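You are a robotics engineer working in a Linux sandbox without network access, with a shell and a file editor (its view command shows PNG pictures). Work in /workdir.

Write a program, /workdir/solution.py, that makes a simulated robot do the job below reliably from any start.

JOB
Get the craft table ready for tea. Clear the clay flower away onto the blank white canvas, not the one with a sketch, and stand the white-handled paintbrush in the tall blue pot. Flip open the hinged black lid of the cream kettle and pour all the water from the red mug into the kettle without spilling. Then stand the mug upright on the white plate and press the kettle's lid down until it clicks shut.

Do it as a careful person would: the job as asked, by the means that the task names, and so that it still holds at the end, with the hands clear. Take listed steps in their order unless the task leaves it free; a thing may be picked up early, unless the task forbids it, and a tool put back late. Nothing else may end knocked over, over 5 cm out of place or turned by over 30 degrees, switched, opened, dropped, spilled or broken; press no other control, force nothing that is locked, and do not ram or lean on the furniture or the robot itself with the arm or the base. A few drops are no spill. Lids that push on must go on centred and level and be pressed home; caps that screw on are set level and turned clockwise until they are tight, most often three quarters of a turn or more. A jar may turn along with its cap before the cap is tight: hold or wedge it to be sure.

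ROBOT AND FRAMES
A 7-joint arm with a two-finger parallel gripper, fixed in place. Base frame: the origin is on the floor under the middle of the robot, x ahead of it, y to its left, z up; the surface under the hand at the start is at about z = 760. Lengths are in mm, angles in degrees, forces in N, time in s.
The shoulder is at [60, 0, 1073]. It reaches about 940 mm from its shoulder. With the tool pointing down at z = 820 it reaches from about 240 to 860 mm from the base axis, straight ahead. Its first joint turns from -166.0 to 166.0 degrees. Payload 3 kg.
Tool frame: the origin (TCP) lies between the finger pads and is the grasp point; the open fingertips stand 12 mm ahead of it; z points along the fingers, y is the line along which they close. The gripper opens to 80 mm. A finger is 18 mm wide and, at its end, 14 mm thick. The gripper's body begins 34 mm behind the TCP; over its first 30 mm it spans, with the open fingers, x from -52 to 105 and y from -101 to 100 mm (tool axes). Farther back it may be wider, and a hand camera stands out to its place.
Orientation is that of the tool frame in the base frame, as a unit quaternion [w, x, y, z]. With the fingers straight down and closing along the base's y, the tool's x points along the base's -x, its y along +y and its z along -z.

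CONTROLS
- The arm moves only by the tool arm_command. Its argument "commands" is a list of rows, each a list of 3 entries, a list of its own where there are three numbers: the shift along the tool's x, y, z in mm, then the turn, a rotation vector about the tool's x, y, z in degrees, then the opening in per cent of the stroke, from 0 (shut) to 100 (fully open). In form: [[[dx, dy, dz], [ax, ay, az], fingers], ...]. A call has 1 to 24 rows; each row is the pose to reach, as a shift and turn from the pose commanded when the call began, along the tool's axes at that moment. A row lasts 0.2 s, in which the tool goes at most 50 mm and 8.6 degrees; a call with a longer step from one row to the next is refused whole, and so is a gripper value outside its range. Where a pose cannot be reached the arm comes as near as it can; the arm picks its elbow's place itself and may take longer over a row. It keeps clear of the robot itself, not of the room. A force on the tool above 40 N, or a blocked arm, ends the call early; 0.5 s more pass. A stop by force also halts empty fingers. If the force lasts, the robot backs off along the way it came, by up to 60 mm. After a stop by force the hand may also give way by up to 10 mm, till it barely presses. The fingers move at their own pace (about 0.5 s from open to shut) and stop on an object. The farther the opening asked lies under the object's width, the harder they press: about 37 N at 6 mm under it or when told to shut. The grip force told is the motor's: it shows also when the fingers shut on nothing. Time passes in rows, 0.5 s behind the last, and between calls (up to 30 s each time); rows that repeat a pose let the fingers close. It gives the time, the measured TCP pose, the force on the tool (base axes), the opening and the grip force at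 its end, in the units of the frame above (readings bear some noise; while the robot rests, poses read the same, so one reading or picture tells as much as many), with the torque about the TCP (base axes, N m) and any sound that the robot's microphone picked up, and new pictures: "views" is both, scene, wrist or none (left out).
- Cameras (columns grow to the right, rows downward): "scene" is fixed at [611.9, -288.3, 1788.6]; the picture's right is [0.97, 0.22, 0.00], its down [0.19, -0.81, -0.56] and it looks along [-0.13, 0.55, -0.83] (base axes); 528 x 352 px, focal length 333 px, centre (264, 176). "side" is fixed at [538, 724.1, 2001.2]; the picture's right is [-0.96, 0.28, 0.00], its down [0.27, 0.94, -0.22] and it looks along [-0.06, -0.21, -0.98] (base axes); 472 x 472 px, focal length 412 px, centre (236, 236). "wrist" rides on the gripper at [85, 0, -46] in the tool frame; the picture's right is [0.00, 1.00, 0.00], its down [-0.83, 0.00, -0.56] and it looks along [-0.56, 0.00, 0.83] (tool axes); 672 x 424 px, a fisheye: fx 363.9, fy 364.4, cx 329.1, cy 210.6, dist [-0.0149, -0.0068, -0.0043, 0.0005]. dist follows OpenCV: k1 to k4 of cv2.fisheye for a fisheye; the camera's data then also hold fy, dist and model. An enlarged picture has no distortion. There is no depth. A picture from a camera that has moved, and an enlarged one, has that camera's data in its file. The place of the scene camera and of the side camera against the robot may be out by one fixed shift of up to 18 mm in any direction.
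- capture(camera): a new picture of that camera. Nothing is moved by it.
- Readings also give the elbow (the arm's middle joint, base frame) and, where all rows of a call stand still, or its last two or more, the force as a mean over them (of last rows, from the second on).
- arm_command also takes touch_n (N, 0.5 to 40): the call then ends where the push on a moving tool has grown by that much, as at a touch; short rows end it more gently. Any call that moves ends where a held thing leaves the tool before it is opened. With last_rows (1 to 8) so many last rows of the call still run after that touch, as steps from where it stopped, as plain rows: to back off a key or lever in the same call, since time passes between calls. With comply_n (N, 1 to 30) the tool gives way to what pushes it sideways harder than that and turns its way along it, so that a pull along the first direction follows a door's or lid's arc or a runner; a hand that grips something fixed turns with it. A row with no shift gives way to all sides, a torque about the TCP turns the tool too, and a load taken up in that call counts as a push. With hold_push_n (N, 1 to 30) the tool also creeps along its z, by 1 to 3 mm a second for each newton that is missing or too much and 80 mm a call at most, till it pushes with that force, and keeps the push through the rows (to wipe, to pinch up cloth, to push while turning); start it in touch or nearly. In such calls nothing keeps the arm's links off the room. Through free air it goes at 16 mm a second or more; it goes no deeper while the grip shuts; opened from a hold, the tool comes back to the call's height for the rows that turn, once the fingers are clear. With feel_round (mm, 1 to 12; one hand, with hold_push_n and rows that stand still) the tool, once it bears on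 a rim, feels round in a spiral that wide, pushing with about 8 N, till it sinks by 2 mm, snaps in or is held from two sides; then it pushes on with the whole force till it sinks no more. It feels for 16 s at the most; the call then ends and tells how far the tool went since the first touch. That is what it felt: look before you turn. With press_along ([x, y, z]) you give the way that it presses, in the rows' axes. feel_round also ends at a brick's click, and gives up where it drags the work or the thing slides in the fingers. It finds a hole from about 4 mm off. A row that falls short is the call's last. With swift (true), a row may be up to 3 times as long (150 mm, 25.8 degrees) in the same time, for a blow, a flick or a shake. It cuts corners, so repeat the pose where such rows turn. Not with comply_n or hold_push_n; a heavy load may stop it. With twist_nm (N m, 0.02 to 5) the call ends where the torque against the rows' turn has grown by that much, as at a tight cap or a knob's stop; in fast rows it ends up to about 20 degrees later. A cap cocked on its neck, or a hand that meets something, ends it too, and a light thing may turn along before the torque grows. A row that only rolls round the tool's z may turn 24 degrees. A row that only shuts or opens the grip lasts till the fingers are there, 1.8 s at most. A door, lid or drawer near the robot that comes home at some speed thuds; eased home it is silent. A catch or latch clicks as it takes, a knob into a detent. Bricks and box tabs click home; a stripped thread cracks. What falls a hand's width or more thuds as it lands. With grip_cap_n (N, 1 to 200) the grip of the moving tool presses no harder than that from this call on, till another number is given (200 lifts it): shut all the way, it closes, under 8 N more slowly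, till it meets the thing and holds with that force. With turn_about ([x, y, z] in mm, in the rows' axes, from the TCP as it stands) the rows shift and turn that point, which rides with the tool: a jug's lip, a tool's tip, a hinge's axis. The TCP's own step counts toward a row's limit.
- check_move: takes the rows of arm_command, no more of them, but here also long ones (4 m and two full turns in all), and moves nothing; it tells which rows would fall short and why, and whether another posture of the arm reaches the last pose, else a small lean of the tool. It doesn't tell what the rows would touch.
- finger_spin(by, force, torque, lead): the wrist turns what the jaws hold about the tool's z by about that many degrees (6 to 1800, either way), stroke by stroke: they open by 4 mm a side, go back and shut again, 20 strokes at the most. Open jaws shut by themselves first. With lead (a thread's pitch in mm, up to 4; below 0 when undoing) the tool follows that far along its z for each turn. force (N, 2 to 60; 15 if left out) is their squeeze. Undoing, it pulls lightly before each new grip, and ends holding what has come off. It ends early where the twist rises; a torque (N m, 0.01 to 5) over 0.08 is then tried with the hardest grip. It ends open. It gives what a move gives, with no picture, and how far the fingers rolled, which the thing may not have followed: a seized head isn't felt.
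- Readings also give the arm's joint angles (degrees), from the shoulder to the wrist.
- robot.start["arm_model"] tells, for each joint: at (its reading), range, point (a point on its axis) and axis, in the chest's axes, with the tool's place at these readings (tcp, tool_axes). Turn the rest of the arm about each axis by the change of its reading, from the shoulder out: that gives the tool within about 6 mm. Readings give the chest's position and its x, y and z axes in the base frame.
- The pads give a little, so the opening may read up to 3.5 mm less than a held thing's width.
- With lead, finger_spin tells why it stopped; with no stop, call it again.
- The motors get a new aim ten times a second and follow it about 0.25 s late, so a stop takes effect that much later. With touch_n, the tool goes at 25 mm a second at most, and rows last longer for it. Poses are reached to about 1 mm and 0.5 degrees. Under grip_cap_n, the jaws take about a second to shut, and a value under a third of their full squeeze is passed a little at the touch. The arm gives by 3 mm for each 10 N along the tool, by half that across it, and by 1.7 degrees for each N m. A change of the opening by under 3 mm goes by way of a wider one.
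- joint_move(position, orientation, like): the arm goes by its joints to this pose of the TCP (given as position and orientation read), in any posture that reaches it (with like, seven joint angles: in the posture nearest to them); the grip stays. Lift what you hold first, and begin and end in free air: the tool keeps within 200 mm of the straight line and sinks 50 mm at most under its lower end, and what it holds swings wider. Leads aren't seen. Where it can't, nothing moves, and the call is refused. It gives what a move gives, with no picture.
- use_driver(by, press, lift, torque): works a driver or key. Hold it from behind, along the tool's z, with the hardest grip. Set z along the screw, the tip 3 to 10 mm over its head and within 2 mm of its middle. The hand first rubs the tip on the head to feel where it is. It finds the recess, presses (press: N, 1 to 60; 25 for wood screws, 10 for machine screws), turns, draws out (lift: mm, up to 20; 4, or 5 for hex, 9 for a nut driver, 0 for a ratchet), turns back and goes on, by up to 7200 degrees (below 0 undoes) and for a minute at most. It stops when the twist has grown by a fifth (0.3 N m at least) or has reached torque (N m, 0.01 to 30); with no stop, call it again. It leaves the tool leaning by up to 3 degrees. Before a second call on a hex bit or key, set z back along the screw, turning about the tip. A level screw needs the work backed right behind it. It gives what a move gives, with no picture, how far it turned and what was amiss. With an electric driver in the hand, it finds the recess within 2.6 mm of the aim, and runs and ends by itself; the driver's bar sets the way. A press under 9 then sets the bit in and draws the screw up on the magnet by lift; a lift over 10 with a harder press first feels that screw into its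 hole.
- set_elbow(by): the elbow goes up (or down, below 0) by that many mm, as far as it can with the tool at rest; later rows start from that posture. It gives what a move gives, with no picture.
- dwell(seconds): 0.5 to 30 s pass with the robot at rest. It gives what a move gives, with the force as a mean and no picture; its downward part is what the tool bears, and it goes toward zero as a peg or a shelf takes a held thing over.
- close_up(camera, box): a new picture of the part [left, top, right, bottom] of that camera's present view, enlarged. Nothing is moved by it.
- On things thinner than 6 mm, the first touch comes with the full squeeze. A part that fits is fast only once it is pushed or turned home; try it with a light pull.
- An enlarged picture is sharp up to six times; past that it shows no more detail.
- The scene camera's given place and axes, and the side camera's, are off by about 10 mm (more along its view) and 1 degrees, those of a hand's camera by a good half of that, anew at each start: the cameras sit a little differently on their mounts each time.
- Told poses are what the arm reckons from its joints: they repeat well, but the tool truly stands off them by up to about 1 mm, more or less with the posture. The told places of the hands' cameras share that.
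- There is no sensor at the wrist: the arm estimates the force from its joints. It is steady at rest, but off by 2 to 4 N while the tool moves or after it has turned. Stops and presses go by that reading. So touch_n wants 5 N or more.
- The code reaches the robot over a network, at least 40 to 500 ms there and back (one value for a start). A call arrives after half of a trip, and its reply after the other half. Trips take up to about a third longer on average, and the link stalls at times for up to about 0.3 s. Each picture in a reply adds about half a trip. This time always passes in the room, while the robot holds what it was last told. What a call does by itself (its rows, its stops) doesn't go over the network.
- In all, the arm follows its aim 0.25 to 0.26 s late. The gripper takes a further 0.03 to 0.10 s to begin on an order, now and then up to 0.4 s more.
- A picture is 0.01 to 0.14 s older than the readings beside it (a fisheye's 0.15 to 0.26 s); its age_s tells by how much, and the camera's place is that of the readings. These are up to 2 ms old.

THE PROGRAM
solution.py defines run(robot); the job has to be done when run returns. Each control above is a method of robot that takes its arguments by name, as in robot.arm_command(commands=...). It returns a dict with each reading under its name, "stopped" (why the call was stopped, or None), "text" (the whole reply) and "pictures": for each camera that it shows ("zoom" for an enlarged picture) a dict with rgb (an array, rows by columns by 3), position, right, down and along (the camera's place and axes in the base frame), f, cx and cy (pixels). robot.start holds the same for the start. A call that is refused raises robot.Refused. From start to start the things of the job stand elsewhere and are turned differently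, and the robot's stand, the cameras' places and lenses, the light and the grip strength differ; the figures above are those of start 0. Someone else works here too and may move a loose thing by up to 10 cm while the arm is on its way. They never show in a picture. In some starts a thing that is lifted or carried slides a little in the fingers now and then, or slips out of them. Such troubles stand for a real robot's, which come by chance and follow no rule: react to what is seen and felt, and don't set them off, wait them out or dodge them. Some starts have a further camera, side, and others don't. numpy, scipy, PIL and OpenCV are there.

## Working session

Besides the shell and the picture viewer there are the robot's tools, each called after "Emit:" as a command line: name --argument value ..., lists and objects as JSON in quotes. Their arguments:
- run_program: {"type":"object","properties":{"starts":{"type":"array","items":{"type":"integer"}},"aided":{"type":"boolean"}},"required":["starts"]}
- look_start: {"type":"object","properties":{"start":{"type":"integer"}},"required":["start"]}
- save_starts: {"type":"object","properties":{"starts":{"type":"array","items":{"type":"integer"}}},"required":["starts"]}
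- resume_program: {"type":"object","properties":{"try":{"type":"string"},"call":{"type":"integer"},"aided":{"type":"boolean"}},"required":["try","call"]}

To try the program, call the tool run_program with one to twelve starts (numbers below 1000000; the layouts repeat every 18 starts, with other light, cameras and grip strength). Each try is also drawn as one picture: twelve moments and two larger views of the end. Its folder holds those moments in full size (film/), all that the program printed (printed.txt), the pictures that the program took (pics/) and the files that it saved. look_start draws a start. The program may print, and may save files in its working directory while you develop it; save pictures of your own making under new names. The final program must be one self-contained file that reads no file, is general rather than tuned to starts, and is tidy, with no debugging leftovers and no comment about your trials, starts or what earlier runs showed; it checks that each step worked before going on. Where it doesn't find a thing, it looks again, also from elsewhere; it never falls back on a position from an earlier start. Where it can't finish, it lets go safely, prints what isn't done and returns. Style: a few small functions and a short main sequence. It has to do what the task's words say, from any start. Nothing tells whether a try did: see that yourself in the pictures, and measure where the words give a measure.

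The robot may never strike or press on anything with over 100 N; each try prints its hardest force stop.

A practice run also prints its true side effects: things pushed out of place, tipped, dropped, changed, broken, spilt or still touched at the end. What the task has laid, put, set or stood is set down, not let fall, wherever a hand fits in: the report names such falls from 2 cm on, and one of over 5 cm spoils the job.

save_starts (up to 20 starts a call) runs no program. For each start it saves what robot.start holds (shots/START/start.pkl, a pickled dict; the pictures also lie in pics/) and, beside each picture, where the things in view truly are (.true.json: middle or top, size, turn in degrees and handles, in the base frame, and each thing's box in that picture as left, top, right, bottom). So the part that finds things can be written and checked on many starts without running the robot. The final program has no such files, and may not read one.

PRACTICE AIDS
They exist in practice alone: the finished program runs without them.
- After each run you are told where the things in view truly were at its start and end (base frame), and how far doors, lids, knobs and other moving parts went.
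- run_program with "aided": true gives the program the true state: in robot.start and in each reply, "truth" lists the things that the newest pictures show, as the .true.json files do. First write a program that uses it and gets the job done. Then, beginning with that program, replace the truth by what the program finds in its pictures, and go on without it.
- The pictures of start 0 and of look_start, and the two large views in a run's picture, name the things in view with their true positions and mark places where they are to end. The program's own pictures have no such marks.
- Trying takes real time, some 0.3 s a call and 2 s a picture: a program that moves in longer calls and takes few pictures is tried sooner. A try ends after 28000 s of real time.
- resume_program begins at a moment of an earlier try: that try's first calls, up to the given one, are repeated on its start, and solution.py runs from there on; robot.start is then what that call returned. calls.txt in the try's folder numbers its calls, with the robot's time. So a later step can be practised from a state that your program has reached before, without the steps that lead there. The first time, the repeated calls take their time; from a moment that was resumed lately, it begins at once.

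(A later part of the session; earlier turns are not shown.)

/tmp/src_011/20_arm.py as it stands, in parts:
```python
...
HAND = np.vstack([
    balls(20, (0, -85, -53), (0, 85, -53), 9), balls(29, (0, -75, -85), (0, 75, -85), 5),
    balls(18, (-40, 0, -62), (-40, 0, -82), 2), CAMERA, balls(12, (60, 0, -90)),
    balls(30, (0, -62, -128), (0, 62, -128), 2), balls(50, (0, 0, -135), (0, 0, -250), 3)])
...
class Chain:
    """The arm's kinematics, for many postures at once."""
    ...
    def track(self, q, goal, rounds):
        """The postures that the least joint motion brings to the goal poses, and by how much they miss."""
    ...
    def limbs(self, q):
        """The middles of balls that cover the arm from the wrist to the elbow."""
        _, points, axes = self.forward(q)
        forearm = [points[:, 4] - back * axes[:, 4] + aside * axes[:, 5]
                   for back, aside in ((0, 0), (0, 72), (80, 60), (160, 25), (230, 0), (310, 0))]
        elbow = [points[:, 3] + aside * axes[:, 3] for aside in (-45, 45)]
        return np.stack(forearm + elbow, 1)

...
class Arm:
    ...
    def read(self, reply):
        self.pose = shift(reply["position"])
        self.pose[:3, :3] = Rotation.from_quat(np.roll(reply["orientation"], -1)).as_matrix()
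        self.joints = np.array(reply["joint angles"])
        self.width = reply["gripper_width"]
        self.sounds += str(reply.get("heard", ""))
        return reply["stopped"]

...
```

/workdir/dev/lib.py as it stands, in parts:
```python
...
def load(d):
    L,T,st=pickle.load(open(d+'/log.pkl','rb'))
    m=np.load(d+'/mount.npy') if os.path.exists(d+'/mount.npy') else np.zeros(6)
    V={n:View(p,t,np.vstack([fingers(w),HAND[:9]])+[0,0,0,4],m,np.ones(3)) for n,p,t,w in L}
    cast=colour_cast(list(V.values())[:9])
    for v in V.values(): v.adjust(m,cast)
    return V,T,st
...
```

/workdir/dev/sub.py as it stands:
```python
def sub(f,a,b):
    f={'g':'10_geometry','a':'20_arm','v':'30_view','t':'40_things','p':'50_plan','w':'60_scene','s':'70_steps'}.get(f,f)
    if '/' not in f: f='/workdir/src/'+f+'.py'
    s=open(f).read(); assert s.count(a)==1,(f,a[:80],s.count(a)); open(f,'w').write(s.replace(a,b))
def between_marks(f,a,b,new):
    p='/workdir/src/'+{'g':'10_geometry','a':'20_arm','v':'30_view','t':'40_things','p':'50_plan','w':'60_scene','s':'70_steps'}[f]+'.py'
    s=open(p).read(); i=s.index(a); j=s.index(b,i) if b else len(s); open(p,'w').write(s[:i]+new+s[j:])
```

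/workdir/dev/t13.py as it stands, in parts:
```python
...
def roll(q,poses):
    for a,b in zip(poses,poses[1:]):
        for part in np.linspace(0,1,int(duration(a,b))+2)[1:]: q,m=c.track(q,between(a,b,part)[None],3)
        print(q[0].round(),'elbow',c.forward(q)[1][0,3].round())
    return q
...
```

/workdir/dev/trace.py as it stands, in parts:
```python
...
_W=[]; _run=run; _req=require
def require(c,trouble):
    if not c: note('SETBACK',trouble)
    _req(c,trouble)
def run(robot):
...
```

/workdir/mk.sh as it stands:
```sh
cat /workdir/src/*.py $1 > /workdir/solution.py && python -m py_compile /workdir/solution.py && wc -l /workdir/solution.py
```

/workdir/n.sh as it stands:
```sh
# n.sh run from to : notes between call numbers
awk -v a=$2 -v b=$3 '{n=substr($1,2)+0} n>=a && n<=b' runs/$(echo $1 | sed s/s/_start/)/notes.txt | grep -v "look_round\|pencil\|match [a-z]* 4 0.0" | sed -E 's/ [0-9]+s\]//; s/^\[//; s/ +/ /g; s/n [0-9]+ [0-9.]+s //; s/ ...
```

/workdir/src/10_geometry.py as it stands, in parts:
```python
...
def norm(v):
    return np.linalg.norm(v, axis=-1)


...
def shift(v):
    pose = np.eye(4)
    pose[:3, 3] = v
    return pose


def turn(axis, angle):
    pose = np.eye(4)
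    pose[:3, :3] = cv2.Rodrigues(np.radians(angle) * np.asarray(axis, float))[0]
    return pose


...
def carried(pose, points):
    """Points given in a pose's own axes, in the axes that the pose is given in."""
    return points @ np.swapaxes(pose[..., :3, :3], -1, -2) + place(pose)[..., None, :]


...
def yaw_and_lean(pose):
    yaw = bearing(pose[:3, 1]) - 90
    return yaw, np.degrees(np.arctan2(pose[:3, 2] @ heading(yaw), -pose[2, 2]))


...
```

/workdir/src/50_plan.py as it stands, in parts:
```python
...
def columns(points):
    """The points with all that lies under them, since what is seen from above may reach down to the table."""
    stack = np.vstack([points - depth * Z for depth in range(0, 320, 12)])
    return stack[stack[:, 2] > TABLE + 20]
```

Emit:
run_program --starts '[38,46,47,48,49,42,51,39,40,43,44,53]' --aided true

```text
start 38: the program ran to its end; ended at 72 s after 47 calls; force stops 0; side effects: none; picture: runs/012_start38/film.png
truly, at the start (base frame, mm): clay flower middle [749.0, 381.0, 789.0], turned -180.0 degrees; blank canvas middle [725.0, 30.0, 768.0], turned -102.0 degrees; flat paintbrush middle [611.0, 362.0, 772.0], turned 51.0 degrees; brush pot top [890.0, 74.0, 764.0], turned 48.0 degrees; kettle lid middle [393.0, 418.0, 959.0], turned to -0.0 degrees (shut 0.0, open 82.0); mug middle [480.0, 183.0, 807.0], turned -106.0 degrees; kettle middle [393.0, 446.0, 858.0], turned 93.0 degrees; side plate middle [474.0, 725.0, 770.0], turned -63.0 degrees
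truly, at the end (base frame, mm): clay flower middle [749.0, 381.0, 789.0], turned -180.0 degrees; blank canvas middle [725.0, 30.0, 768.0], turned -102.0 degrees; flat paintbrush middle [611.0, 362.0, 772.0], turned 51.0 degrees; brush pot top [890.0, 74.0, 764.0], turned 48.0 degrees; kettle lid middle [393.0, 418.0, 959.0], turned to -0.0 degrees (shut 0.0, open 82.0); mug middle [480.0, 183.0, 807.0], turned -106.0 degrees; kettle middle [393.0, 446.0, 858.0], turned 93.0 degrees; side plate middle [474.0, 725.0, 770.0], turned -63.0 degrees
truly, parts that move: kettle lid turns from 0 (shut) to 82 (open) degrees: -0 at the start, -0 to -0 on the way, -0 at the end; kettle switch turns from 0 (shut) to 14 (open) degrees: -0 at the start, -0 to -0 on the way, -0 at the end; silver bottle flip lid turns from 0 (shut) to 150 (open) degrees: -0 at the start, -0 to -0 on the way, -0 at the end; dryer switch turns from -10 (shut) to 10 (open) degrees: -10 at the start, -10 to -10 on the way, -10 at the end; dryer heat dial turns from -50 (shut) to 50 (open) degrees: -50 at the start, -50 to -50 on the way, -50 at the end
CRASH

start 46: the program ran to its end; ended at 79 s after 48 calls; force stops 0; side effects: none; picture: runs/012_start46/film.png
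truly, at the start (base frame, mm): clay flower middle [699.0, 231.0, 789.0], turned 180.0 degrees; blank canvas middle [704.0, -94.0, 768.0], turned 7.0 degrees; flat paintbrush middle [569.0, 147.0, 772.0], turned 142.0 degrees; brush pot top [966.0, -21.0, 764.0], turned -172.0 degrees; kettle lid middle [317.0, 185.0, 959.0], turned to -0.0 degrees (shut 0.0, open 82.0); mug middle [462.0, -25.0, 807.0], turned 33.0 degrees; kettle middle [296.0, 203.0, 858.0], turned 141.0 degrees; side plate middle [305.0, 569.0, 770.0], turned 171.0 degrees
truly, at the end (base frame, mm): clay flower middle [699.0, 231.0, 789.0], turned 180.0 degrees; blank canvas middle [704.0, -94.0, 768.0], turned 7.0 degrees; flat paintbrush middle [569.0, 147.0, 772.0], turned 142.0 degrees; brush pot top [966.0, -21.0, 764.0], turned -172.0 degrees; kettle lid middle [317.0, 185.0, 959.0], turned to -0.0 degrees (shut 0.0, open 82.0); mug middle [462.0, -25.0, 807.0], turned 33.0 degrees; kettle middle [296.0, 203.0, 858.0], turned 141.0 degrees; side plate middle [305.0, 569.0, 770.0], turned 171.0 degrees
truly, parts that move: kettle lid turns from 0 (shut) to 82 (open) degrees: -0 at the start, -0 to -0 on the way, -0 at the end; kettle switch turns from 0 (shut) to 14 (open) degrees: -0 at the start, -0 to -0 on the way, -0 at the end; silver bottle flip lid turns from 0 (shut) to 150 (open) degrees: -0 at the start, -0 to -0 on the way, -0 at the end; ivory bottle flip lid turns from 0 (shut) to 150 (open) degrees: -0 at the start, -0 to -0 on the way, -0 at the end; stone taupe bottle flip lid turns from 0 (shut) to 150 (open) degrees: -0 at the start, -0 to -0 on the way, -0 at the end; dryer switch turns from -10 (shut) to 10 (open) degrees: -10 at the start, -10 to -10 on the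 way, -10 at the end; dryer heat dial turns from -50 (shut) to 50 (open) degrees: -50 at the start, -50 to -50 on the way, -50 at the end
CRASH

start 47: the program ran to its end; ended at 70 s after 47 calls; force stops 0; side effects: none; picture: runs/012_start47/film.png
truly, at the start (base frame, mm): clay flower middle [749.0, 481.0, 789.0], turned -180.0 degrees; blank canvas middle [745.0, 171.0, 768.0], turned 9.0 degrees; flat paintbrush middle [588.0, 393.0, 772.0], turned 76.0 degrees; brush pot top [938.0, 165.0, 764.0], turned 116.0 degrees; kettle lid middle [330.0, 562.0, 959.0], turned to -0.0 degrees (shut 0.0, open 82.0); mug middle [293.0, 241.0, 807.0], turned -83.0 degrees; kettle middle [358.0, 560.0, 858.0], turned -4.0 degrees; side plate middle [432.0, 807.0, 770.0], turned -34.0 degrees
truly, at the end (base frame, mm): clay flower middle [749.0, 481.0, 789.0], turned -180.0 degrees; blank canvas middle [745.0, 171.0, 768.0], turned 9.0 degrees; flat paintbrush middle [588.0, 393.0, 772.0], turned 76.0 degrees; brush pot top [938.0, 165.0, 764.0], turned 116.0 degrees; kettle lid middle [330.0, 562.0, 959.0], turned to -0.0 degrees (shut 0.0, open 82.0); mug middle [293.0, 241.0, 807.0], turned -83.0 degrees; kettle middle [358.0, 560.0, 858.0], turned -4.0 degrees; side plate middle [432.0, 807.0, 770.0], turned -34.0 degrees
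truly, parts that move: kettle lid turns from 0 (shut) to 82 (open) degrees: -0 at the start, -0 to -0 on the way, -0 at the end; kettle switch turns from 0 (shut) to 14 (open) degrees: -0 at the start, -0 to -0 on the way, -0 at the end; dryer switch turns from -10 (shut) to 10 (open) degrees: -10 at the start, -10 to -10 on the way, -10 at the end; dryer heat dial turns from -50 (shut) to 50 (open) degrees: -50 at the start, -50 to -50 on the way, -50 at the end
CRASH

start 48: the program ran to its end; ended at 74 s after 48 calls; force stops 0; side effects: none; picture: runs/012_start48/film.png
truly, at the start (base frame, mm): clay flower middle [699.0, 381.0, 789.0], turned -180.0 degrees; blank canvas middle [600.0, 29.0, 768.0], turned -90.0 degrees; flat paintbrush middle [536.0, 457.0, 772.0], turned 99.0 degrees; brush pot top [972.0, 76.0, 764.0], turned 7.0 degrees; kettle lid middle [313.0, 411.0, 959.0], turned to -0.0 degrees (shut 0.0, open 82.0); mug middle [399.0, 166.0, 807.0], turned -18.0 degrees; kettle middle [341.0, 417.0, 858.0], turned 13.0 degrees; side plate middle [436.0, 716.0, 770.0], turned -79.0 degrees
truly, at the end (base frame, mm): clay flower middle [699.0, 381.0, 789.0], turned -180.0 degrees; blank canvas middle [600.0, 29.0, 768.0], turned -90.0 degrees; flat paintbrush middle [536.0, 457.0, 772.0], turned 99.0 degrees; brush pot top [972.0, 76.0, 764.0], turned 7.0 degrees; kettle lid middle [313.0, 411.0, 959.0], turned to -0.0 degrees (shut 0.0, open 82.0); mug middle [399.0, 166.0, 807.0], turned -18.0 degrees; kettle middle [341.0, 417.0, 858.0], turned 13.0 degrees; side plate middle [436.0, 716.0, 770.0], turned -79.0 degrees
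truly, parts that move: kettle lid turns from 0 (shut) to 82 (open) degrees: -0 at the start, -0 to -0 on the way, -0 at the end; silver bottle flip lid turns from 0 (shut) to 150 (open) degrees: -0 at the start, -0 to -0 on the way, -0 at the end; kettle switch turns from 0 (shut) to 14 (open) degrees: -0 at the start, -0 to -0 on the way, -0 at the end; dryer switch turns from -10 (shut) to 10 (open) degrees: -10 at the start, -10 to -10 on the way, -10 at the end; dryer heat dial turns from -50 (shut) to 50 (open) degrees: -50 at the start, -50 to -50 on the way, -50 at the end
CRASH

start 49: the program ran to its end; ended at 89 s after 47 calls; force stops 0; side effects: none; picture: runs/012_start49/film.png
truly, at the start (base frame, mm): clay flower middle [699.0, 331.0, 789.0], turned -180.0 degrees; blank canvas middle [607.0, -2.0, 768.0], turned -102.0 degrees; flat paintbrush middle [584.0, 257.0, 772.0], turned -7.0 degrees; brush pot top [942.0, 60.0, 764.0], turned 148.0 degrees; kettle lid middle [377.0, 426.0, 959.0], turned to -0.0 degrees (shut 0.0, open 82.0); mug middle [304.0, 164.0, 807.0], turned 100.0 degrees; kettle middle [405.0, 421.0, 858.0], turned -9.0 degrees; side plate middle [317.0, 821.0, 770.0], turned 92.0 degrees
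truly, at the end (base frame, mm): clay flower middle [699.0, 331.0, 789.0], turned -180.0 degrees; blank canvas middle [607.0, -2.0, 768.0], turned -102.0 degrees; flat paintbrush middle [584.0, 257.0, 772.0], turned -7.0 degrees; brush pot top [942.0, 60.0, 764.0], turned 148.0 degrees; kettle lid middle [377.0, 426.0, 959.0], turned to -0.0 degrees (shut 0.0, open 82.0); mug middle [304.0, 164.0, 807.0], turned 100.0 degrees; kettle middle [405.0, 421.0, 858.0], turned -9.0 degrees; side plate middle [317.0, 821.0, 770.0], turned 92.0 degrees
truly, parts that move: kettle lid turns from 0 (shut) to 82 (open) degrees: -0 at the start, -0 to -0 on the way, -0 at the end; kettle switch turns from 0 (shut) to 14 (open) degrees: -0 at the start, -0 to -0 on the way, -0 at the end; silver bottle flip lid turns from 0 (shut) to 150 (open) degrees: -0 at the start, -0 to -0 on the way, -0 at the end; dryer switch turns from -10 (shut) to 10 (open) degrees: -10 at the start, -10 to -10 on the way, -10 at the end; ivory bottle flip lid turns from 0 (shut) to 150 (open) degrees: -0 at the start, -0 to -0 on the way, -0 at the end; dryer heat dial turns from -50 (shut) to 50 (open) degrees: -50 at the start, -50 to -50 on the way, -50 at the end
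CRASH

start 42: the program ran to its end; ended at 76 s after 48 calls; force stops 0; side effects: none; picture: runs/012_start42/film.png
truly, at the start (base frame, mm): clay flower middle [700.0, 381.0, 789.0], turned 180.0 degrees; blank canvas middle [670.0, 34.0, 768.0], turned 73.0 degrees; flat paintbrush middle [583.0, 305.0, 772.0], turned -1.0 degrees; brush pot top [924.0, 96.0, 764.0], turned 149.0 degrees; kettle lid middle [364.0, 449.0, 959.0], turned to -0.0 degrees (shut 0.0, open 82.0); mug middle [329.0, 66.0, 807.0], turned 172.0 degrees; kettle middle [336.0, 450.0, 858.0], turned 180.0 degrees; side plate middle [316.0, 755.0, 770.0], turned 14.0 degrees
truly, at the end (base frame, mm): clay flower middle [700.0, 381.0, 789.0], turned 180.0 degrees; blank canvas middle [670.0, 34.0, 768.0], turned 73.0 degrees; flat paintbrush middle [583.0, 305.0, 772.0], turned -1.0 degrees; brush pot top [924.0, 96.0, 764.0], turned 149.0 degrees; kettle lid middle [364.0, 449.0, 959.0], turned to -0.0 degrees (shut 0.0, open 82.0); mug middle [329.0, 66.0, 807.0], turned 172.0 degrees; kettle middle [336.0, 450.0, 858.0], turned 180.0 degrees; side plate middle [316.0, 755.0, 770.0], turned 14.0 degrees
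truly, parts that move: kettle lid turns from 0 (shut) to 82 (open) degrees: -0 at the start, -0 to -0 on the way, -0 at the end; kettle switch turns from 0 (shut) to 14 (open) degrees: -0 at the start, -0 to -0 on the way, -0 at the end; silver bottle flip lid turns from 0 (shut) to 150 (open) degrees: -0 at the start, -0 to -0 on the way, -0 at the end; dryer switch turns from -10 (shut) to 10 (open) degrees: -10 at the start, -10 to -10 on the way, -10 at the end; dryer heat dial turns from -50 (shut) to 50 (open) degrees: -50 at the start, -50 to -50 on the way, -50 at the end
CRASH

start 51: the program ran to its end; ended at 95 s after 48 calls; force stops 0; side effects: none; picture: runs/012_start51/film.png
truly, at the start (base frame, mm): clay flower middle [749.0, 381.0, 789.0], turned -180.0 degrees; blank canvas middle [654.0, 52.0, 768.0], turned 104.0 degrees; flat paintbrush middle [645.0, 345.0, 772.0], turned 108.0 degrees; brush pot top [962.0, 35.0, 764.0], turned 164.0 degrees; kettle lid middle [380.0, 437.0, 959.0], turned to -0.0 degrees (shut 0.0, open 82.0); mug middle [465.0, 113.0, 807.0], turned -63.0 degrees; kettle middle [352.0, 443.0, 858.0], turned 169.0 degrees; side plate middle [349.0, 790.0, 770.0], turned 133.0 degrees
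truly, at the end (base frame, mm): clay flower middle [749.0, 381.0, 789.0], turned -180.0 degrees; blank canvas middle [654.0, 52.0, 768.0], turned 104.0 degrees; flat paintbrush middle [645.0, 345.0, 772.0], turned 108.0 degrees; brush pot top [962.0, 35.0, 764.0], turned 164.0 degrees; kettle lid middle [380.0, 437.0, 959.0], turned to -0.0 degrees (shut 0.0, open 82.0); mug middle [465.0, 113.0, 807.0], turned -63.0 degrees; kettle middle [352.0, 443.0, 858.0], turned 169.0 degrees; side plate middle [349.0, 790.0, 770.0], turned 133.0 degrees
truly, parts that move: kettle lid turns from 0 (shut) to 82 (open) degrees: -0 at the start, -0 to -0 on the way, -0 at the end; kettle switch turns from 0 (shut) to 14 (open) degrees: -0 at the start, -0 to -0 on the way, -0 at the end; dryer switch turns from -10 (shut) to 10 (open) degrees: -10 at the start, -10 to -10 on the way, -10 at the end; silver bottle flip lid turns from 0 (shut) to 150 (open) degrees: -0 at the start, -0 to -0 on the way, -0 at the end; dryer heat dial turns from -50 (shut) to 50 (open) degrees: -50 at the start, -50 to -50 on the way, -50 at the end
CRASH

start 39: the program ran to its end; ended at 82 s after 47 calls; force stops 0; side effects: none; picture: runs/012_start39/film.png
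truly, at the start (base frame, mm): clay flower middle [700.0, 381.0, 789.0], turned 180.0 degrees; blank canvas middle [613.0, 62.0, 768.0], turned -87.0 degrees; flat paintbrush middle [607.0, 307.0, 772.0], turned 95.0 degrees; brush pot top [901.0, 86.0, 764.0], turned 74.0 degrees; kettle lid middle [423.0, 409.0, 959.0], turned to -0.0 degrees (shut 0.0, open 82.0); mug middle [343.0, 59.0, 807.0], turned -113.0 degrees; kettle middle [403.0, 390.0, 858.0], turned -136.0 degrees; side plate middle [424.0, 736.0, 770.0], turned -151.0 degrees
truly, at the end (base frame, mm): clay flower middle [700.0, 381.0, 789.0], turned 180.0 degrees; blank canvas middle [613.0, 62.0, 768.0], turned -87.0 degrees; flat paintbrush middle [607.0, 307.0, 772.0], turned 95.0 degrees; brush pot top [901.0, 86.0, 764.0], turned 74.0 degrees; kettle lid middle [423.0, 409.0, 959.0], turned to -0.0 degrees (shut 0.0, open 82.0); mug middle [343.0, 59.0, 807.0], turned -113.0 degrees; kettle middle [403.0, 390.0, 858.0], turned -136.0 degrees; side plate middle [424.0, 736.0, 770.0], turned -151.0 degrees
truly, parts that move: kettle lid turns from 0 (shut) to 82 (open) degrees: -0 at the start, -0 to -0 on the way, -0 at the end; kettle switch turns from 0 (shut) to 14 (open) degrees: -0 at the start, -0 to -0 on the way, -0 at the end; silver bottle flip lid turns from 0 (shut) to 150 (open) degrees: -0 at the start, -0 to -0 on the way, -0 at the end; dryer switch turns from -10 (shut) to 10 (open) degrees: -10 at the start, -10 to -10 on the way, -10 at the end; dryer heat dial turns from -50 (shut) to 50 (open) degrees: -50 at the start, -50 to -50 on the way, -50 at the end
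CRASH

start 40: the program ran to its end; ended at 76 s after 48 calls; force stops 0; side effects: none; picture: runs/012_start40/film.png
truly, at the start (base frame, mm): clay flower middle [699.0, 331.0, 789.0], turned -180.0 degrees; blank canvas middle [676.0, -15.0, 768.0], turned 166.0 degrees; flat paintbrush middle [532.0, 286.0, 772.0], turned -96.0 degrees; brush pot top [958.0, 5.0, 764.0], turned 98.0 degrees; kettle lid middle [329.0, 359.0, 959.0], turned to -0.0 degrees (shut 0.0, open 82.0); mug middle [359.0, 107.0, 807.0], turned -161.0 degrees; kettle middle [337.0, 332.0, 858.0], turned -71.0 degrees; side plate middle [407.0, 656.0, 770.0], turned -165.0 degrees
truly, at the end (base frame, mm): clay flower middle [699.0, 331.0, 789.0], turned -180.0 degrees; blank canvas middle [676.0, -15.0, 768.0], turned 166.0 degrees; flat paintbrush middle [532.0, 286.0, 772.0], turned -96.0 degrees; brush pot top [958.0, 5.0, 764.0], turned 98.0 degrees; kettle lid middle [329.0, 359.0, 959.0], turned to -0.0 degrees (shut 0.0, open 82.0); mug middle [359.0, 107.0, 807.0], turned -161.0 degrees; kettle middle [337.0, 332.0, 858.0], turned -71.0 degrees; side plate middle [407.0, 656.0, 770.0], turned -165.0 degrees
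truly, parts that move: kettle lid turns from 0 (shut) to 82 (open) degrees: -0 at the start, -0 to -0 on the way, -0 at the end; silver bottle flip lid turns from 0 (shut) to 150 (open) degrees: -0 at the start, -0 to -0 on the way, -0 at the end; dryer switch turns from -10 (shut) to 10 (open) degrees: -10 at the start, -10 to -10 on the way, -10 at the end; ivory bottle flip lid turns from 0 (shut) to 150 (open) degrees: -0 at the start, -0 to -0 on the way, -0 at the end; dryer heat dial turns from -50 (shut) to 50 (open) degrees: -50 at the start, -50 to -50 on the way, -50 at the end
CRASH

start 43: the program ran to its end; ended at 78 s after 48 calls; force stops 0; side effects: none; picture: runs/012_start43/film.png
truly, at the start (base frame, mm): clay flower middle [699.0, 231.0, 789.0], turned -180.0 degrees; blank canvas middle [671.0, -108.0, 768.0], turned -146.0 degrees; flat paintbrush middle [543.0, 259.0, 772.0], turned -72.0 degrees; brush pot top [945.0, -92.0, 764.0], turned -125.0 degrees; kettle lid middle [280.0, 306.0, 959.0], turned to -0.0 degrees (shut 0.0, open 82.0); mug middle [454.0, 79.0, 807.0], turned 152.0 degrees; kettle middle [308.0, 308.0, 858.0], turned 5.0 degrees; side plate middle [430.0, 612.0, 770.0], turned -108.0 degrees
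truly, at the end (base frame, mm): clay flower middle [699.0, 231.0, 789.0], turned -180.0 degrees; blank canvas middle [671.0, -108.0, 768.0], turned -146.0 degrees; flat paintbrush middle [543.0, 259.0, 772.0], turned -72.0 degrees; brush pot top [945.0, -92.0, 764.0], turned -125.0 degrees; kettle lid middle [280.0, 306.0, 959.0], turned to -0.0 degrees (shut 0.0, open 82.0); mug middle [454.0, 79.0, 807.0], turned 152.0 degrees; kettle middle [308.0, 308.0, 858.0], turned 5.0 degrees; side plate middle [430.0, 612.0, 770.0], turned -108.0 degrees
truly, parts that move: kettle lid turns from 0 (shut) to 82 (open) degrees: -0 at the start, -0 to -0 on the way, -0 at the end; silver bottle flip lid turns from 0 (shut) to 150 (open) degrees: -0 at the start, -0 to -0 on the way, -0 at the end; ivory bottle flip lid turns from 0 (shut) to 150 (open) degrees: -0 at the start, -0 to -0 on the way, -0 at the end; stone taupe bottle flip lid turns from 0 (shut) to 150 (open) degrees: -0 at the start, -0 to -0 on the way, -0 at the end; dryer switch turns from -10 (shut) to 10 (open) degrees: -10 at the start, -10 to -10 on the way, -10 at the end; dryer heat dial turns from -50 (shut) to 50 (open) degrees: -50 at the start, -50 to -50 on the way, -50 at the end
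CRASH

start 44: the program ran to its end; ended at 75 s after 47 calls; force stops 0; side effects: none; picture: runs/012_start44/film.png
truly, at the start (base frame, mm): clay flower middle [749.0, 281.0, 789.0], turned -180.0 degrees; blank canvas middle [724.0, -56.0, 768.0], turned 110.0 degrees; flat paintbrush middle [612.0, 431.0, 772.0], turned 58.0 degrees; brush pot top [938.0, 25.0, 764.0], turned 83.0 degrees; kettle lid middle [406.0, 386.0, 959.0], turned to -0.0 degrees (shut 0.0, open 82.0); mug middle [308.0, 155.0, 807.0], turned -66.0 degrees; kettle middle [396.0, 412.0, 858.0], turned 113.0 degrees; side plate middle [472.0, 786.0, 770.0], turned -169.0 degrees
truly, at the end (base frame, mm): clay flower middle [749.0, 281.0, 789.0], turned -180.0 degrees; blank canvas middle [724.0, -56.0, 768.0], turned 110.0 degrees; flat paintbrush middle [612.0, 431.0, 772.0], turned 58.0 degrees; brush pot top [938.0, 25.0, 764.0], turned 83.0 degrees; kettle lid middle [406.0, 386.0, 959.0], turned to -0.0 degrees (shut 0.0, open 82.0); mug middle [308.0, 155.0, 807.0], turned -66.0 degrees; kettle middle [396.0, 412.0, 858.0], turned 113.0 degrees; side plate middle [472.0, 786.0, 770.0], turned -169.0 degrees
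truly, parts that move: kettle lid turns from 0 (shut) to 82 (open) degrees: -0 at the start, -0 to -0 on the way, -0 at the end; kettle switch turns from 0 (shut) to 14 (open) degrees: -0 at the start, -0 to -0 on the way, -0 at the end; silver bottle flip lid turns from 0 (shut) to 150 (open) degrees: -0 at the start, -0 to -0 on the way, -0 at the end; ivory bottle flip lid turns from 0 (shut) to 150 (open) degrees: -0 at the start, -0 to -0 on the way, -0 at the end; dryer switch turns from -10 (shut) to 10 (open) degrees: -10 at the start, -10 to -10 on the way, -10 at the end; dryer heat dial turns from -50 (shut) to 50 (open) degrees: -50 at the start, -50 to -50 on the way, -50 at the end
CRASH

start 53: the program ran to its end; ended at 84 s after 47 calls; force stops 0; side effects: none; picture: runs/012_start53/film.png
truly, at the start (base frame, mm): clay flower middle [835.0, -296.0, 789.0], turned 135.0 degrees; blank canvas middle [557.0, -494.0, 768.0], turned 134.0 degrees; flat paintbrush middle [734.0, -220.0, 772.0], turned -64.0 degrees; brush pot top [680.0, -611.0, 764.0], turned -174.0 degrees; kettle lid middle [545.0, -36.0, 959.0], turned to -0.0 degrees (shut 0.0, open 82.0); mug middle [438.0, -199.0, 807.0], turned -142.0 degrees; kettle middle [527.0, -14.0, 858.0], turned 129.0 degrees; side plate middle [759.0, 151.0, 770.0], turned -103.0 degrees
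truly, at the end (base frame, mm): clay flower middle [835.0, -296.0, 789.0], turned 135.0 degrees; blank canvas middle [557.0, -494.0, 768.0], turned 134.0 degrees; flat paintbrush middle [734.0, -220.0, 772.0], turned -64.0 degrees; brush pot top [680.0, -611.0, 764.0], turned -174.0 degrees; kettle lid middle [545.0, -36.0, 959.0], turned to -0.0 degrees (shut 0.0, open 82.0); mug middle [438.0, -199.0, 807.0], turned -142.0 degrees; kettle middle [527.0, -14.0, 858.0], turned 129.0 degrees; side plate middle [759.0, 151.0, 770.0], turned -103.0 degrees
truly, parts that move: kettle lid turns from 0 (shut) to 82 (open) degrees: -0 at the start, -0 to -0 on the way, -0 at the end; kettle switch turns from 0 (shut) to 14 (open) degrees: -0 at the start, -0 to -0 on the way, -0 at the end; dryer switch turns from -10 (shut) to 10 (open) degrees: -10 at the start, -10 to -10 on the way, -10 at the end
CRASH
```

```bash
cd /workdir && tail -15 runs/012_start38/notes.txt
```

```text
    ~~~~~~~~~^^^^^^^^
  File "solution.py", line 931, in find
    if views := self.examine(thing):
                ~~~~~~~~~~~~^^^^^^^
  File "solution.py", line 903, in examine
    views, near = self.look_round(thing), np.r_[thing.top()[:2], TABLE + thing.feet[0]]
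                  ~~~~~~~~~~~~~~~^^^^^^^
  File "solution.py", line 894, in look_round
    middle, = self.go(options, thing, beam=balls(35, EYE + 120 * sight, EYE + 300 * sight, 6))
              ~~~~~~~^^^^^^^^^^^^^^^^^^^^^^^^^^^^^^^^^^^^^^^^^^^^^^^^^^^^^^^^^^^^^^^^^^^^^^^^^
  File "solution.py", line 817, in go
    require(cost < HOPELESS, f"the {target.name} is out of reach", OutOfReach)
    ~~~~~~~^^^^^^^^^^^^^^^^^^^^^^^^^^^^^^^^^^^^^^^^^^^^^^^^^^^^^^^^^^^^^^^^^^^
TypeError: require() takes 2 positional arguments but 3 were given
```

```bash
cd /workdir && python - <<'E'
exec(open('dev/sub.py').read())
sub('dev/trace.py','def require(c,trouble):','def require(c,trouble,*a):')
sub('dev/trace.py','_req(c,trouble)','_req(c,trouble,*a)')
E
sh mk.sh dev/trace.py; grep -h "stock" runs/012*/notes.txt | grep -v "====" | cut -c1-260
```

```text
1351 /workdir/solution.py
[45 50s] stock 21s flower err(0.0,-3.0,0|0.0) canvas err(-48.0,-231.0,0|15.7) brush err(-0.1,0.2,0|0.1) pot at(890,75,760|0) kettle err(-2.6,2.4,0|-0.1) mug err(-2.9,-2.1,0|0.1) plate err(-1.0,1.0,0|0.0)
[45 59s] stock 20s flower err(4.0,0.0,0|0.0) canvas err(19.0,-263.0,0|0.7) brush err(2.5,0.3,0|0.8) pot at(908,87,760|0) kettle err(2.4,2.2,0|0.3) mug err(0.0,-0.4,0|4.0) plate err(4.0,2.0,0|0.0)
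[46 53s] stock 21s flower err(-1.0,-1.0,0|0.0) canvas err(-2.0,0.0,0|0.7) brush err(-2.0,-2.5,0|-1.0) pot at(959,3,760|0) kettle err(-0.8,1.3,0|-0.9) mug err(-1.8,1.2,0|2.4) plate err(0.0,1.0,0|0.0)
[46 54s] stock 20s flower err(1.0,0.0,0|0.0) canvas err(-41.0,-232.0,0|20.7) brush err(2.0,-0.5,0|-0.2) pot at(926,99,760|0) kettle err(0.6,0.0,0|0.0) mug err(0.4,-0.5,0|-1.6) plate err(-2.0,1.0,0|0.0)
[46 55s] stock 20s flower err(2.0,-3.0,0|0.0) canvas err(-42.0,-243.0,0|59.7) brush err(-0.6,-0.2,0|-0.7) pot at(947,-93,760|0) kettle err(1.3,0.7,0|-0.7) mug err(-2.7,-1.6,0|-3.3) plate err(-2.0,0.0,0|0.0)
[45 53s] stock 20s flower err(3.0,-2.0,0|0.0) canvas err(-44.0,-244.0,0|-16.3) brush err(1.4,0.1,0|0.7) pot at(941,27,760|0) kettle err(-1.3,3.9,0|-0.6) mug err(-1.8,-0.3,0|3.5) plate err(1.0,0.0,0|0.0)
[46 58s] stock 20s flower err(2.0,0.0,0|0.0) canvas err(-75.0,-254.0,0|86.7) brush err(1.8,1.1,0|-0.3) pot at(968,-21,760|0) kettle err(-0.4,2.8,0|1.5) mug err(-1.1,1.7,0|-2.0) plate err(0.0,1.0,0|0.0)
[45 49s] stock 20s flower err(3.0,2.0,0|0.0) canvas err(-65.0,-270.0,0|84.7) brush err(2.2,0.6,0|0.6) pot at(944,168,760|0) kettle err(2.3,1.8,0|-0.6) mug err(-0.8,2.3,0|1.9) plate err(2.0,3.0,0|0.0)
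[46 52s] stock 20s flower err(2.0,-3.0,0|0.0) canvas err(-1.0,-2.0,0|-0.1) brush err(-1.5,-1.9,0|1.9) pot at(974,75,760|0) kettle err(0.6,-1.9,0|0.2) mug err(-2.1,-0.5,0|-1.1) plate err(1.0,-2.0,0|0.0)
[45 66s] stock 21s flower err(-1.0,-1.0,0|0.0) canvas err(-2.0,-1.0,0|-1.2) brush err(-1.4,-0.5,0|0.7) pot at(941,60,760|0) kettle err(0.0,0.1,0|0.9) mug err(-5.1,-2.5,0|-3.9) plate err(-3.0,-2.0,0|0.0)
[46 72s] stock 20s flower err(3.0,-3.0,0|0.0) canvas err(26.0,-253.0,0|-10.3) brush err(1.6,-0.8,0|0.5) pot at(968,30,760|0) kettle err(0.2,1.0,0|0.1) mug err(-1.9,-2.9,0|3.6) plate err(1.0,-1.0,0|0.0)
[45 62s] stock 19s flower err(-2.0,-1.0,0|0.2) canvas err(-3.0,2.0,0|0.9) brush err(1.3,0.3,0|0.2) pot at(680,-612,760|0) kettle err(-1.8,2.4,0|1.1) mug err(-3.0,2.0,0|2.0) plate err(2.0,2.0,0|0.0)
```

Emit:
run_program --starts '[46,47]' --aided true

```text
start 46: the program ran to its end; ended at 701 s after 410 calls; force stops 4, the hardest at 40 N; side effects: none; picture: runs/013_start46/film.png
truly, at the start (base frame, mm): clay flower middle [699.0, 231.0, 789.0], turned 180.0 degrees; blank canvas middle [704.0, -94.0, 768.0], turned 7.0 degrees; flat paintbrush middle [569.0, 147.0, 772.0], turned 142.0 degrees; brush pot top [966.0, -21.0, 764.0], turned -172.0 degrees; kettle lid middle [317.0, 185.0, 959.0], turned to -0.0 degrees (shut 0.0, open 82.0); mug middle [462.0, -25.0, 807.0], turned 33.0 degrees; kettle middle [296.0, 203.0, 858.0], turned 141.0 degrees; side plate middle [305.0, 569.0, 770.0], turned 171.0 degrees
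truly, at the end (base frame, mm): clay flower middle [682.0, -97.0, 794.0], turned 149.0 degrees; blank canvas middle [704.0, -94.0, 768.0], turned 7.0 degrees; flat paintbrush middle [987.0, -18.0, 845.0], turned 9.0 degrees; brush pot top [966.0, -21.0, 764.0], turned -172.0 degrees; kettle lid middle [316.0, 186.0, 959.0], turned to -0.0 degrees (shut 0.0, open 82.0); mug middle [322.0, 558.0, 814.0], turned -48.0 degrees; kettle middle [295.0, 204.0, 858.0], turned 140.0 degrees; side plate middle [305.0, 569.0, 770.0], turned 171.0 degrees
truly, parts that move: kettle lid turns from 0 (shut) to 82 (open) degrees: -0 at the start, -0 to 82 on the way, -0 at the end; kettle switch turns from 0 (shut) to 14 (open) degrees: -0 at the start, -0 to -0 on the way, 0 at the end; silver bottle flip lid turns from 0 (shut) to 150 (open) degrees: -0 at the start, -0 to -0 on the way, -0 at the end; ivory bottle flip lid turns from 0 (shut) to 150 (open) degrees: -0 at the start, -0 to -0 on the way, -0 at the end; stone taupe bottle flip lid turns from 0 (shut) to 150 (open) degrees: -0 at the start, -0 to -0 on the way, -0 at the end; dryer switch turns from -10 (shut) to 10 (open) degrees: -10 at the start, -10 to -10 on the way, -10 at the end; dryer heat dial turns from -50 (shut) to 50 (open) degrees: -50 at the start, -50 to -50 on the way, -50 at the end; slate grey bottle flip lid turns from 0 (shut) to 150 (open) degrees: 0 at the start, 0 to 0 on the way, 0 at the end
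Setback while trying to stand the white-handled paintbrush in the blue pot: the fingers missed the brush
Setback while trying to stand the white-handled paintbrush in the blue pot: stopped in row 11: the force on the tool passed its limit at 40 N (the readings are from after the stop); the commanded pose is now the measured one
Setback while trying to stand the white-handled paintbrush in the blue pot: stopped in row 7: the force on the tool passed its limit at 40 N (the readings are from after the stop); the commanded pose is now the measured one
Setback while trying to stand the white-handled paintbrush in the blue pot: stopped in row 6: the force on the tool passed its limit at 40 N (the readings are from after the stop); the commanded pose is now the measured one

start 47: the program ran to its end; ended at 547 s after 348 calls; force stops 0; side effects: none; picture: runs/013_start47/film.png
truly, at the start (base frame, mm): clay flower middle [749.0, 481.0, 789.0], turned -180.0 degrees; blank canvas middle [745.0, 171.0, 768.0], turned 9.0 degrees; flat paintbrush middle [588.0, 393.0, 772.0], turned 76.0 degrees; brush pot top [938.0, 165.0, 764.0], turned 116.0 degrees; kettle lid middle [330.0, 562.0, 959.0], turned to -0.0 degrees (shut 0.0, open 82.0); mug middle [293.0, 241.0, 807.0], turned -83.0 degrees; kettle middle [358.0, 560.0, 858.0], turned -4.0 degrees; side plate middle [432.0, 807.0, 770.0], turned -34.0 degrees
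truly, at the end (base frame, mm): clay flower middle [726.0, 167.0, 794.0], turned -75.0 degrees; blank canvas middle [745.0, 171.0, 768.0], turned 9.0 degrees; flat paintbrush middle [947.0, 184.0, 845.0], turned 63.0 degrees; brush pot top [938.0, 165.0, 764.0], turned 116.0 degrees; kettle lid middle [329.0, 562.0, 959.0], turned to -0.0 degrees (shut 0.0, open 82.0); mug middle [397.0, 811.0, 814.0], turned 163.0 degrees; kettle middle [357.0, 559.0, 858.0], turned -5.0 degrees; side plate middle [432.0, 807.0, 770.0], turned -34.0 degrees
truly, parts that move: kettle lid turns from 0 (shut) to 82 (open) degrees: -0 at the start, -0 to 82 on the way, -0 at the end; kettle switch turns from 0 (shut) to 14 (open) degrees: -0 at the start, -0 to -0 on the way, 0 at the end; dryer switch turns from -10 (shut) to 10 (open) degrees: -10 at the start, -10 to -10 on the way, -10 at the end; dryer heat dial turns from -50 (shut) to 50 (open) degrees: -50 at the start, -50 to -50 on the way, -50 at the end; silver bottle flip lid turns from 0 (shut) to 150 (open) degrees: -0 at the start, -0 to -0 on the way, -0 at the end; ivory bottle flip lid turns from 0 (shut) to 150 (open) degrees: -0 at the start, -0 to -0 on the way, -0 at the end; stone taupe bottle flip lid turns from 0 (shut) to 150 (open) degrees: -0 at the start, -0 to -0 on the way, -0 at the end; slate grey bottle flip lid turns from 0 (shut) to 150 (open) degrees: 0 at the start, 0 to 0 on the way, 0 at the end
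```

```bash
cd /workdir && sh n.sh 013s46 145 275; sh n.sh 013s47 275 320
```

```text
149 match brush 4 0.547 err(-0.6,1.9,0|-0.3)
149 match brush 4 0.565 err(0.4,1.3,0|-0.3)
151 plan brush pick_up pref 2.3 effort 0 twist 125 lean 0 sw 35 [549. 164. 783.]
156 match brush 1 0.559 err(2,0.5,0|-0.3)
160 arm {grip_cap_n: 200} z 780.6 w 28.3 F [-1.1,-0.2,1.4] row 1: the force on the tool passed its limit at 40 N (the 
160 SETBACK the fingers missed the brush
178 match pot 4 0.613 err(0.4,0.8,0|0)
178 match pot 4 0.610 err(0.8,0.8,0|0)
178 potted False
193 match brush 4 0.531 err(1.2,1.1,0|-0.3)
193 match brush 4 0.530 err(1,1.3,0|-0.3)
195 plan brush pick_up pref 2.3 effort 0 twist 125 lean 0 sw 35 [550. 165. 783.]
200 match brush 1 0.564 err(2.8,0.3,0|-0.3)
203 arm {touch_n: 6} z 780.6 w 32.4 F [0.1,-0.7,1.1] row 13: touch 
205 arm {grip_cap_n: 200} z 781.6 w 6.1 F [-0.6,-1.5,-1.3] 
206 INHAND brush [27.5 0.6 9. ] tilt 1 z 824 w 6.1
208 plan pot stand_brush pref 1.1 effort 23.9 twist 10 lean 74 sw 0 [910. -29. 951.]
213 brush in hand turned 2
213 match pot 1 0.356 err(1.2,1.6,0|0)
216 brush in hand turned 4
217 arm {touch_n: 6} z 882.5 w 6.1 F [-0.2,1.4,2.3] row 24: touch 
218 TRUTH flat paintbrush [979,-18,854] 8 -> [987,-18,845] 9 tilt 59 
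220 arm {} z 995.5 w 50.1 F [-1.7,2.5,-1.6] row 11: the force on the tool passed its limit at 40 N (the 
222 arm {} z 1001.4 w 75.1 F [0.3,0.8,-1.4] row 7: the force on the tool passed its limit at 40 N (the 
224 arm {} z 999.9 w 80 F [0,1.1,-0.7] row 6: the force on the tool passed its limit at 40 N (the 
242 match pot 4 0.544 err(0.4,0.8,0|0)
242 match pot 4 0.543 err(0.8,0.8,0|0)
242 potted True
242 ===== stand_brush True
258 match kettle 4 0.320 err(-0.4,0.4,0|-0.3)
258 match kettle 4 0.345 err(-0.4,0.8,0|-0.1)
258 match lid 4 0.354 at(319,184,760|-40)
260 plan kettle take_knob pref -3.7 effort 0.4 twist 92 lean -39 sw 0 [ 228. 259. 1091.]
265 match kettle 1 0.222 err(-0.4,1.6,0|-0.1)
268 arm {grip_cap_n: 18} z 984.7 w 22.9 F [0.7,0.3,-1.1] 
269 TRUTH kettle lid [317,185,959] None -> [316,187,974] None tilt None 14.5
270 arm {grip_cap_n: 5} z 1003.4 w 23.6 F [-2.1,-3.7,-2.3] 
271 TRUTH kettle lid [316,187,974] None -> [303,197,1002] None tilt None 47.4
272 TRUTH kettle lid [303,197,1002] None -> [279,217,1016] None tilt None 80.0
277 mug in hand turned 2; tilt est 2 true 1
277 match kettle 1 0.177 err(-0,0.8,0|0.1)
285 mug in hand turned 2; tilt est 112 true 113
288 ===== pour_water True
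289 plan plate put_on pref 2.3 effort 0.7 twist -56 lean 30 sw 0 [415. 770. 845.]
294 mug in hand turned 2; tilt est 2 true 1
294 match plate 1 0.562 err(1.6,4.2,0|0)
297 arm {touch_n: 6} z 846.1 w 5.9 F [-1.4,2.2,-2.1] row 16: touch 
302 match mug 1 0.202 err(-0.6,-0.5,1|-2.6)
302 match plate 1 0.173 err(0,2.6,0|0)
302 ===== stand_mug True
318 match kettle 4 0.132 err(-0,0.8,0|0.6)
318 match kettle 4 0.132 err(-0,0.8,0|0.6)
320 plan kettle take_knob pref -3.7 effort 0.1 twist 116 lean -13 sw 0 [ 300. 564. 1057.]
```

View /workdir/runs/013_start46/film.png

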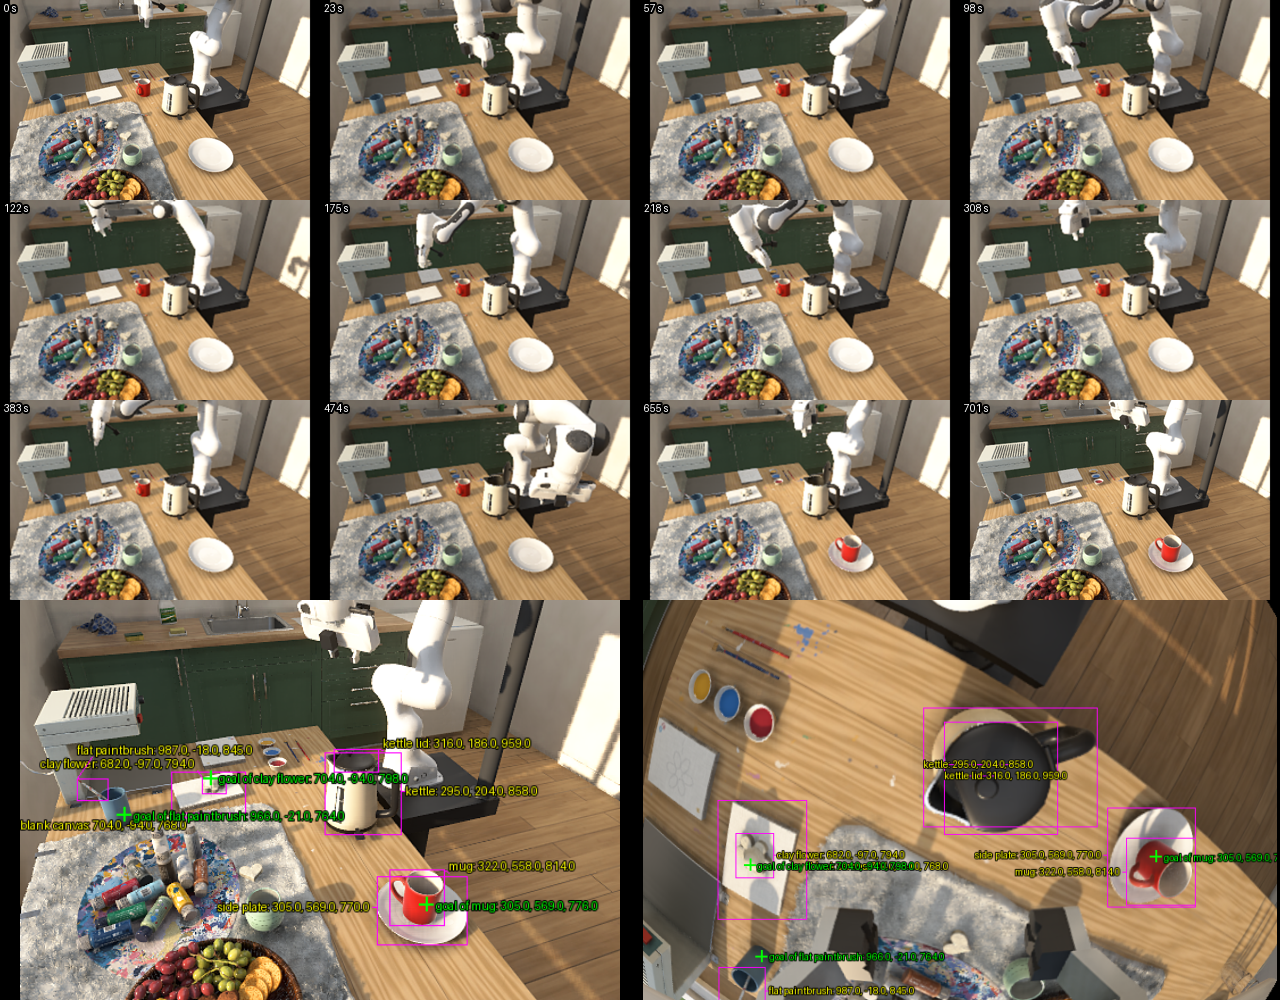

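```bash
cd /workdir && cat > dev/t32.py <<'E'
# real joint behaviour against the model
exec(open('/workdir/dev/lib2.py').read())
def P(o):
    p=shift(o['position']); p[:3,:3]=Rotation.from_quat(np.roll(o['orientation'],-1)).as_matrix(); return p
for d in sys.argv[2:]:
    J=pickle.load(open(d+'/joints.pkl','rb')); _,_,_,st,cl=pickle.load(open(d+'/log.pkl','rb')); c=Chain(st); q=None; print(d); E=[]
    for (n0,_,_,o0,_),(n,f,k,o,h) in zip(J,J[1:]):
        real=np.array([o['joint angles']])
        if f=='joint_move':
            e=norm(c.limbs(np.array([k['like']]))-c.limbs(real)).max()
            if e>float(sys.argv[1]): print(n,'joint_move off %.0f'%e,np.round(k['like']),real[0].round())
        if f!='arm_command' or q is None: q=real; last=0; continue
        for s,r,_ in k['commands']: q,m=c.track(q,(P(o0)@shift(s)@turn(r,1))[None],3)
        q,m=c.track(q,P(o)[None],5); e=norm(c.limbs(q)-c.limbs(real))[0]; E.append(e.max())
        if abs(e.max()-last)>float(sys.argv[1]): print(n,h and h[0],np.round(o['position']),'lean %.0f'%yaw_and_lean(P(o))[1],'wrist %.0f elbow %.0f'%(e[:2].max(),e[-1]),q[0].round(),real[0].round()); last=e.max()
    print(np.percentile(E,(50,80,95)))
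E
export OMP_NUM_THREADS=1 OPENBLAS_NUM_THREADS=1; python dev/t32.py 40 runs/013_start46 runs/013_start47 | sed 's/\. / /g; s/  */ /g'
cat > dev/t33.py <<'E'
exec(open('/workdir/dev/lib2.py').read())
def P(o):
    p=shift(o['position']); p[:3,:3]=Rotation.from_quat(np.roll(o['orientation'],-1)).as_matrix(); return p
d='runs/013_start46'; J=pickle.load(open(d+'/joints.pkl','rb')); _,_,_,st,cl=pickle.load(open(d+'/log.pkl','rb')); T=cKDTree(columns(cl['pot']))
for n,f,k,o,h in J:
    if 212<=n<=226:
        dd,kk=T.query(carried(P(o),HAND[:,:3])); j=np.argmin(dd-HAND[:,3]); print(n,f,np.round(o['position']),np.round(yaw_and_lean(P(o))),'gap %.0f'%(dd-HAND[:,3])[j],j,T.data[kk[j]])
E
python dev/t33.py
```

```text
runs/013_start46
219 None [911 -29 951.] lean 74 wrist 1341 elbow 649 [ 164 99 60 6 -40 179 -139.] [-36 74 59 81 4 -27 -62.]
220 None [901 -53 996.] lean 41 wrist 212 elbow 155 [ 6 70 -55 38 -92 -33 -209.] [ -4 44 2 79 27 19 -33.]
227 None [ 895 -106 1039.] lean 20 wrist 170 elbow 139 [ -0 76 -75 19 -100 -33 -196.] [ -4 52 -8 51 14 60 -22.]
344 mug [ 369 177 1122.] lean -65 wrist 22 elbow 82 [-18 -60 65 148 -14 68 -85.] [-10 -47 60 147 -26 73 -74.]
345 mug [ 364 189 1123.] lean -84 wrist 34 elbow 139 [-22 -67 77 148 -21 70 -79.] [-14 -43 72 146 -40 82 -62.]
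[ 0.87 2.23 128.03]
runs/013_start47
273 mug [ 319 437 1210.] lean 30 wrist 22 elbow 75 [-10 -52 57 128 37 57 8.] [ 1 -40 52 130 21 51 19.]
[0.79 2.4 5.72]
212 dwell [ 894. -107. 1041.] [ 9. 20.] gap 39 2 [ 888. -156. 1032.]
214 arm_command [989. -17. 996.] [ 9. 74.] gap 22 0 [ 960. -150. 1014.]
215 dwell [989. -16. 996.] [ 9. 74.] gap 23 0 [ 960. -150. 1014.]
217 arm_command [977. -18. 882.] [ 9. 74.] gap 17 9 [ 906. -150.  912.]
218 arm_command [977. -18. 882.] [ 8. 74.] gap 17 9 [ 906. -150.  900.]
219 arm_command [911. -29. 951.] [ 9. 74.] gap 10 0 [ 876. -150.  960.]
220 arm_command [901. -53. 996.] [ 8. 41.] gap -7 0 [ 876. -156. 1026.]
221 arm_command [900. -53. 995.] [ 8. 41.] gap -7 0 [ 876. -156. 1026.]
222 arm_command [ 898.  -54. 1001.] [ 6. 34.] gap -3 0 [ 888. -156. 1032.]
223 arm_command [ 898.  -54. 1001.] [ 7. 34.] gap -3 0 [ 888. -156. 1032.]
224 arm_command [ 896.  -55. 1000.] [ 6. 28.] gap -3 0 [ 888. -156. 1032.]
225 arm_command [ 896.  -54. 1002.] [ 7. 28.] gap -2 0 [ 888. -156. 1032.]
226 arm_command [ 895. -106. 1040.] [ 9. 20.] gap 38 2 [ 888. -156. 1032.]
```

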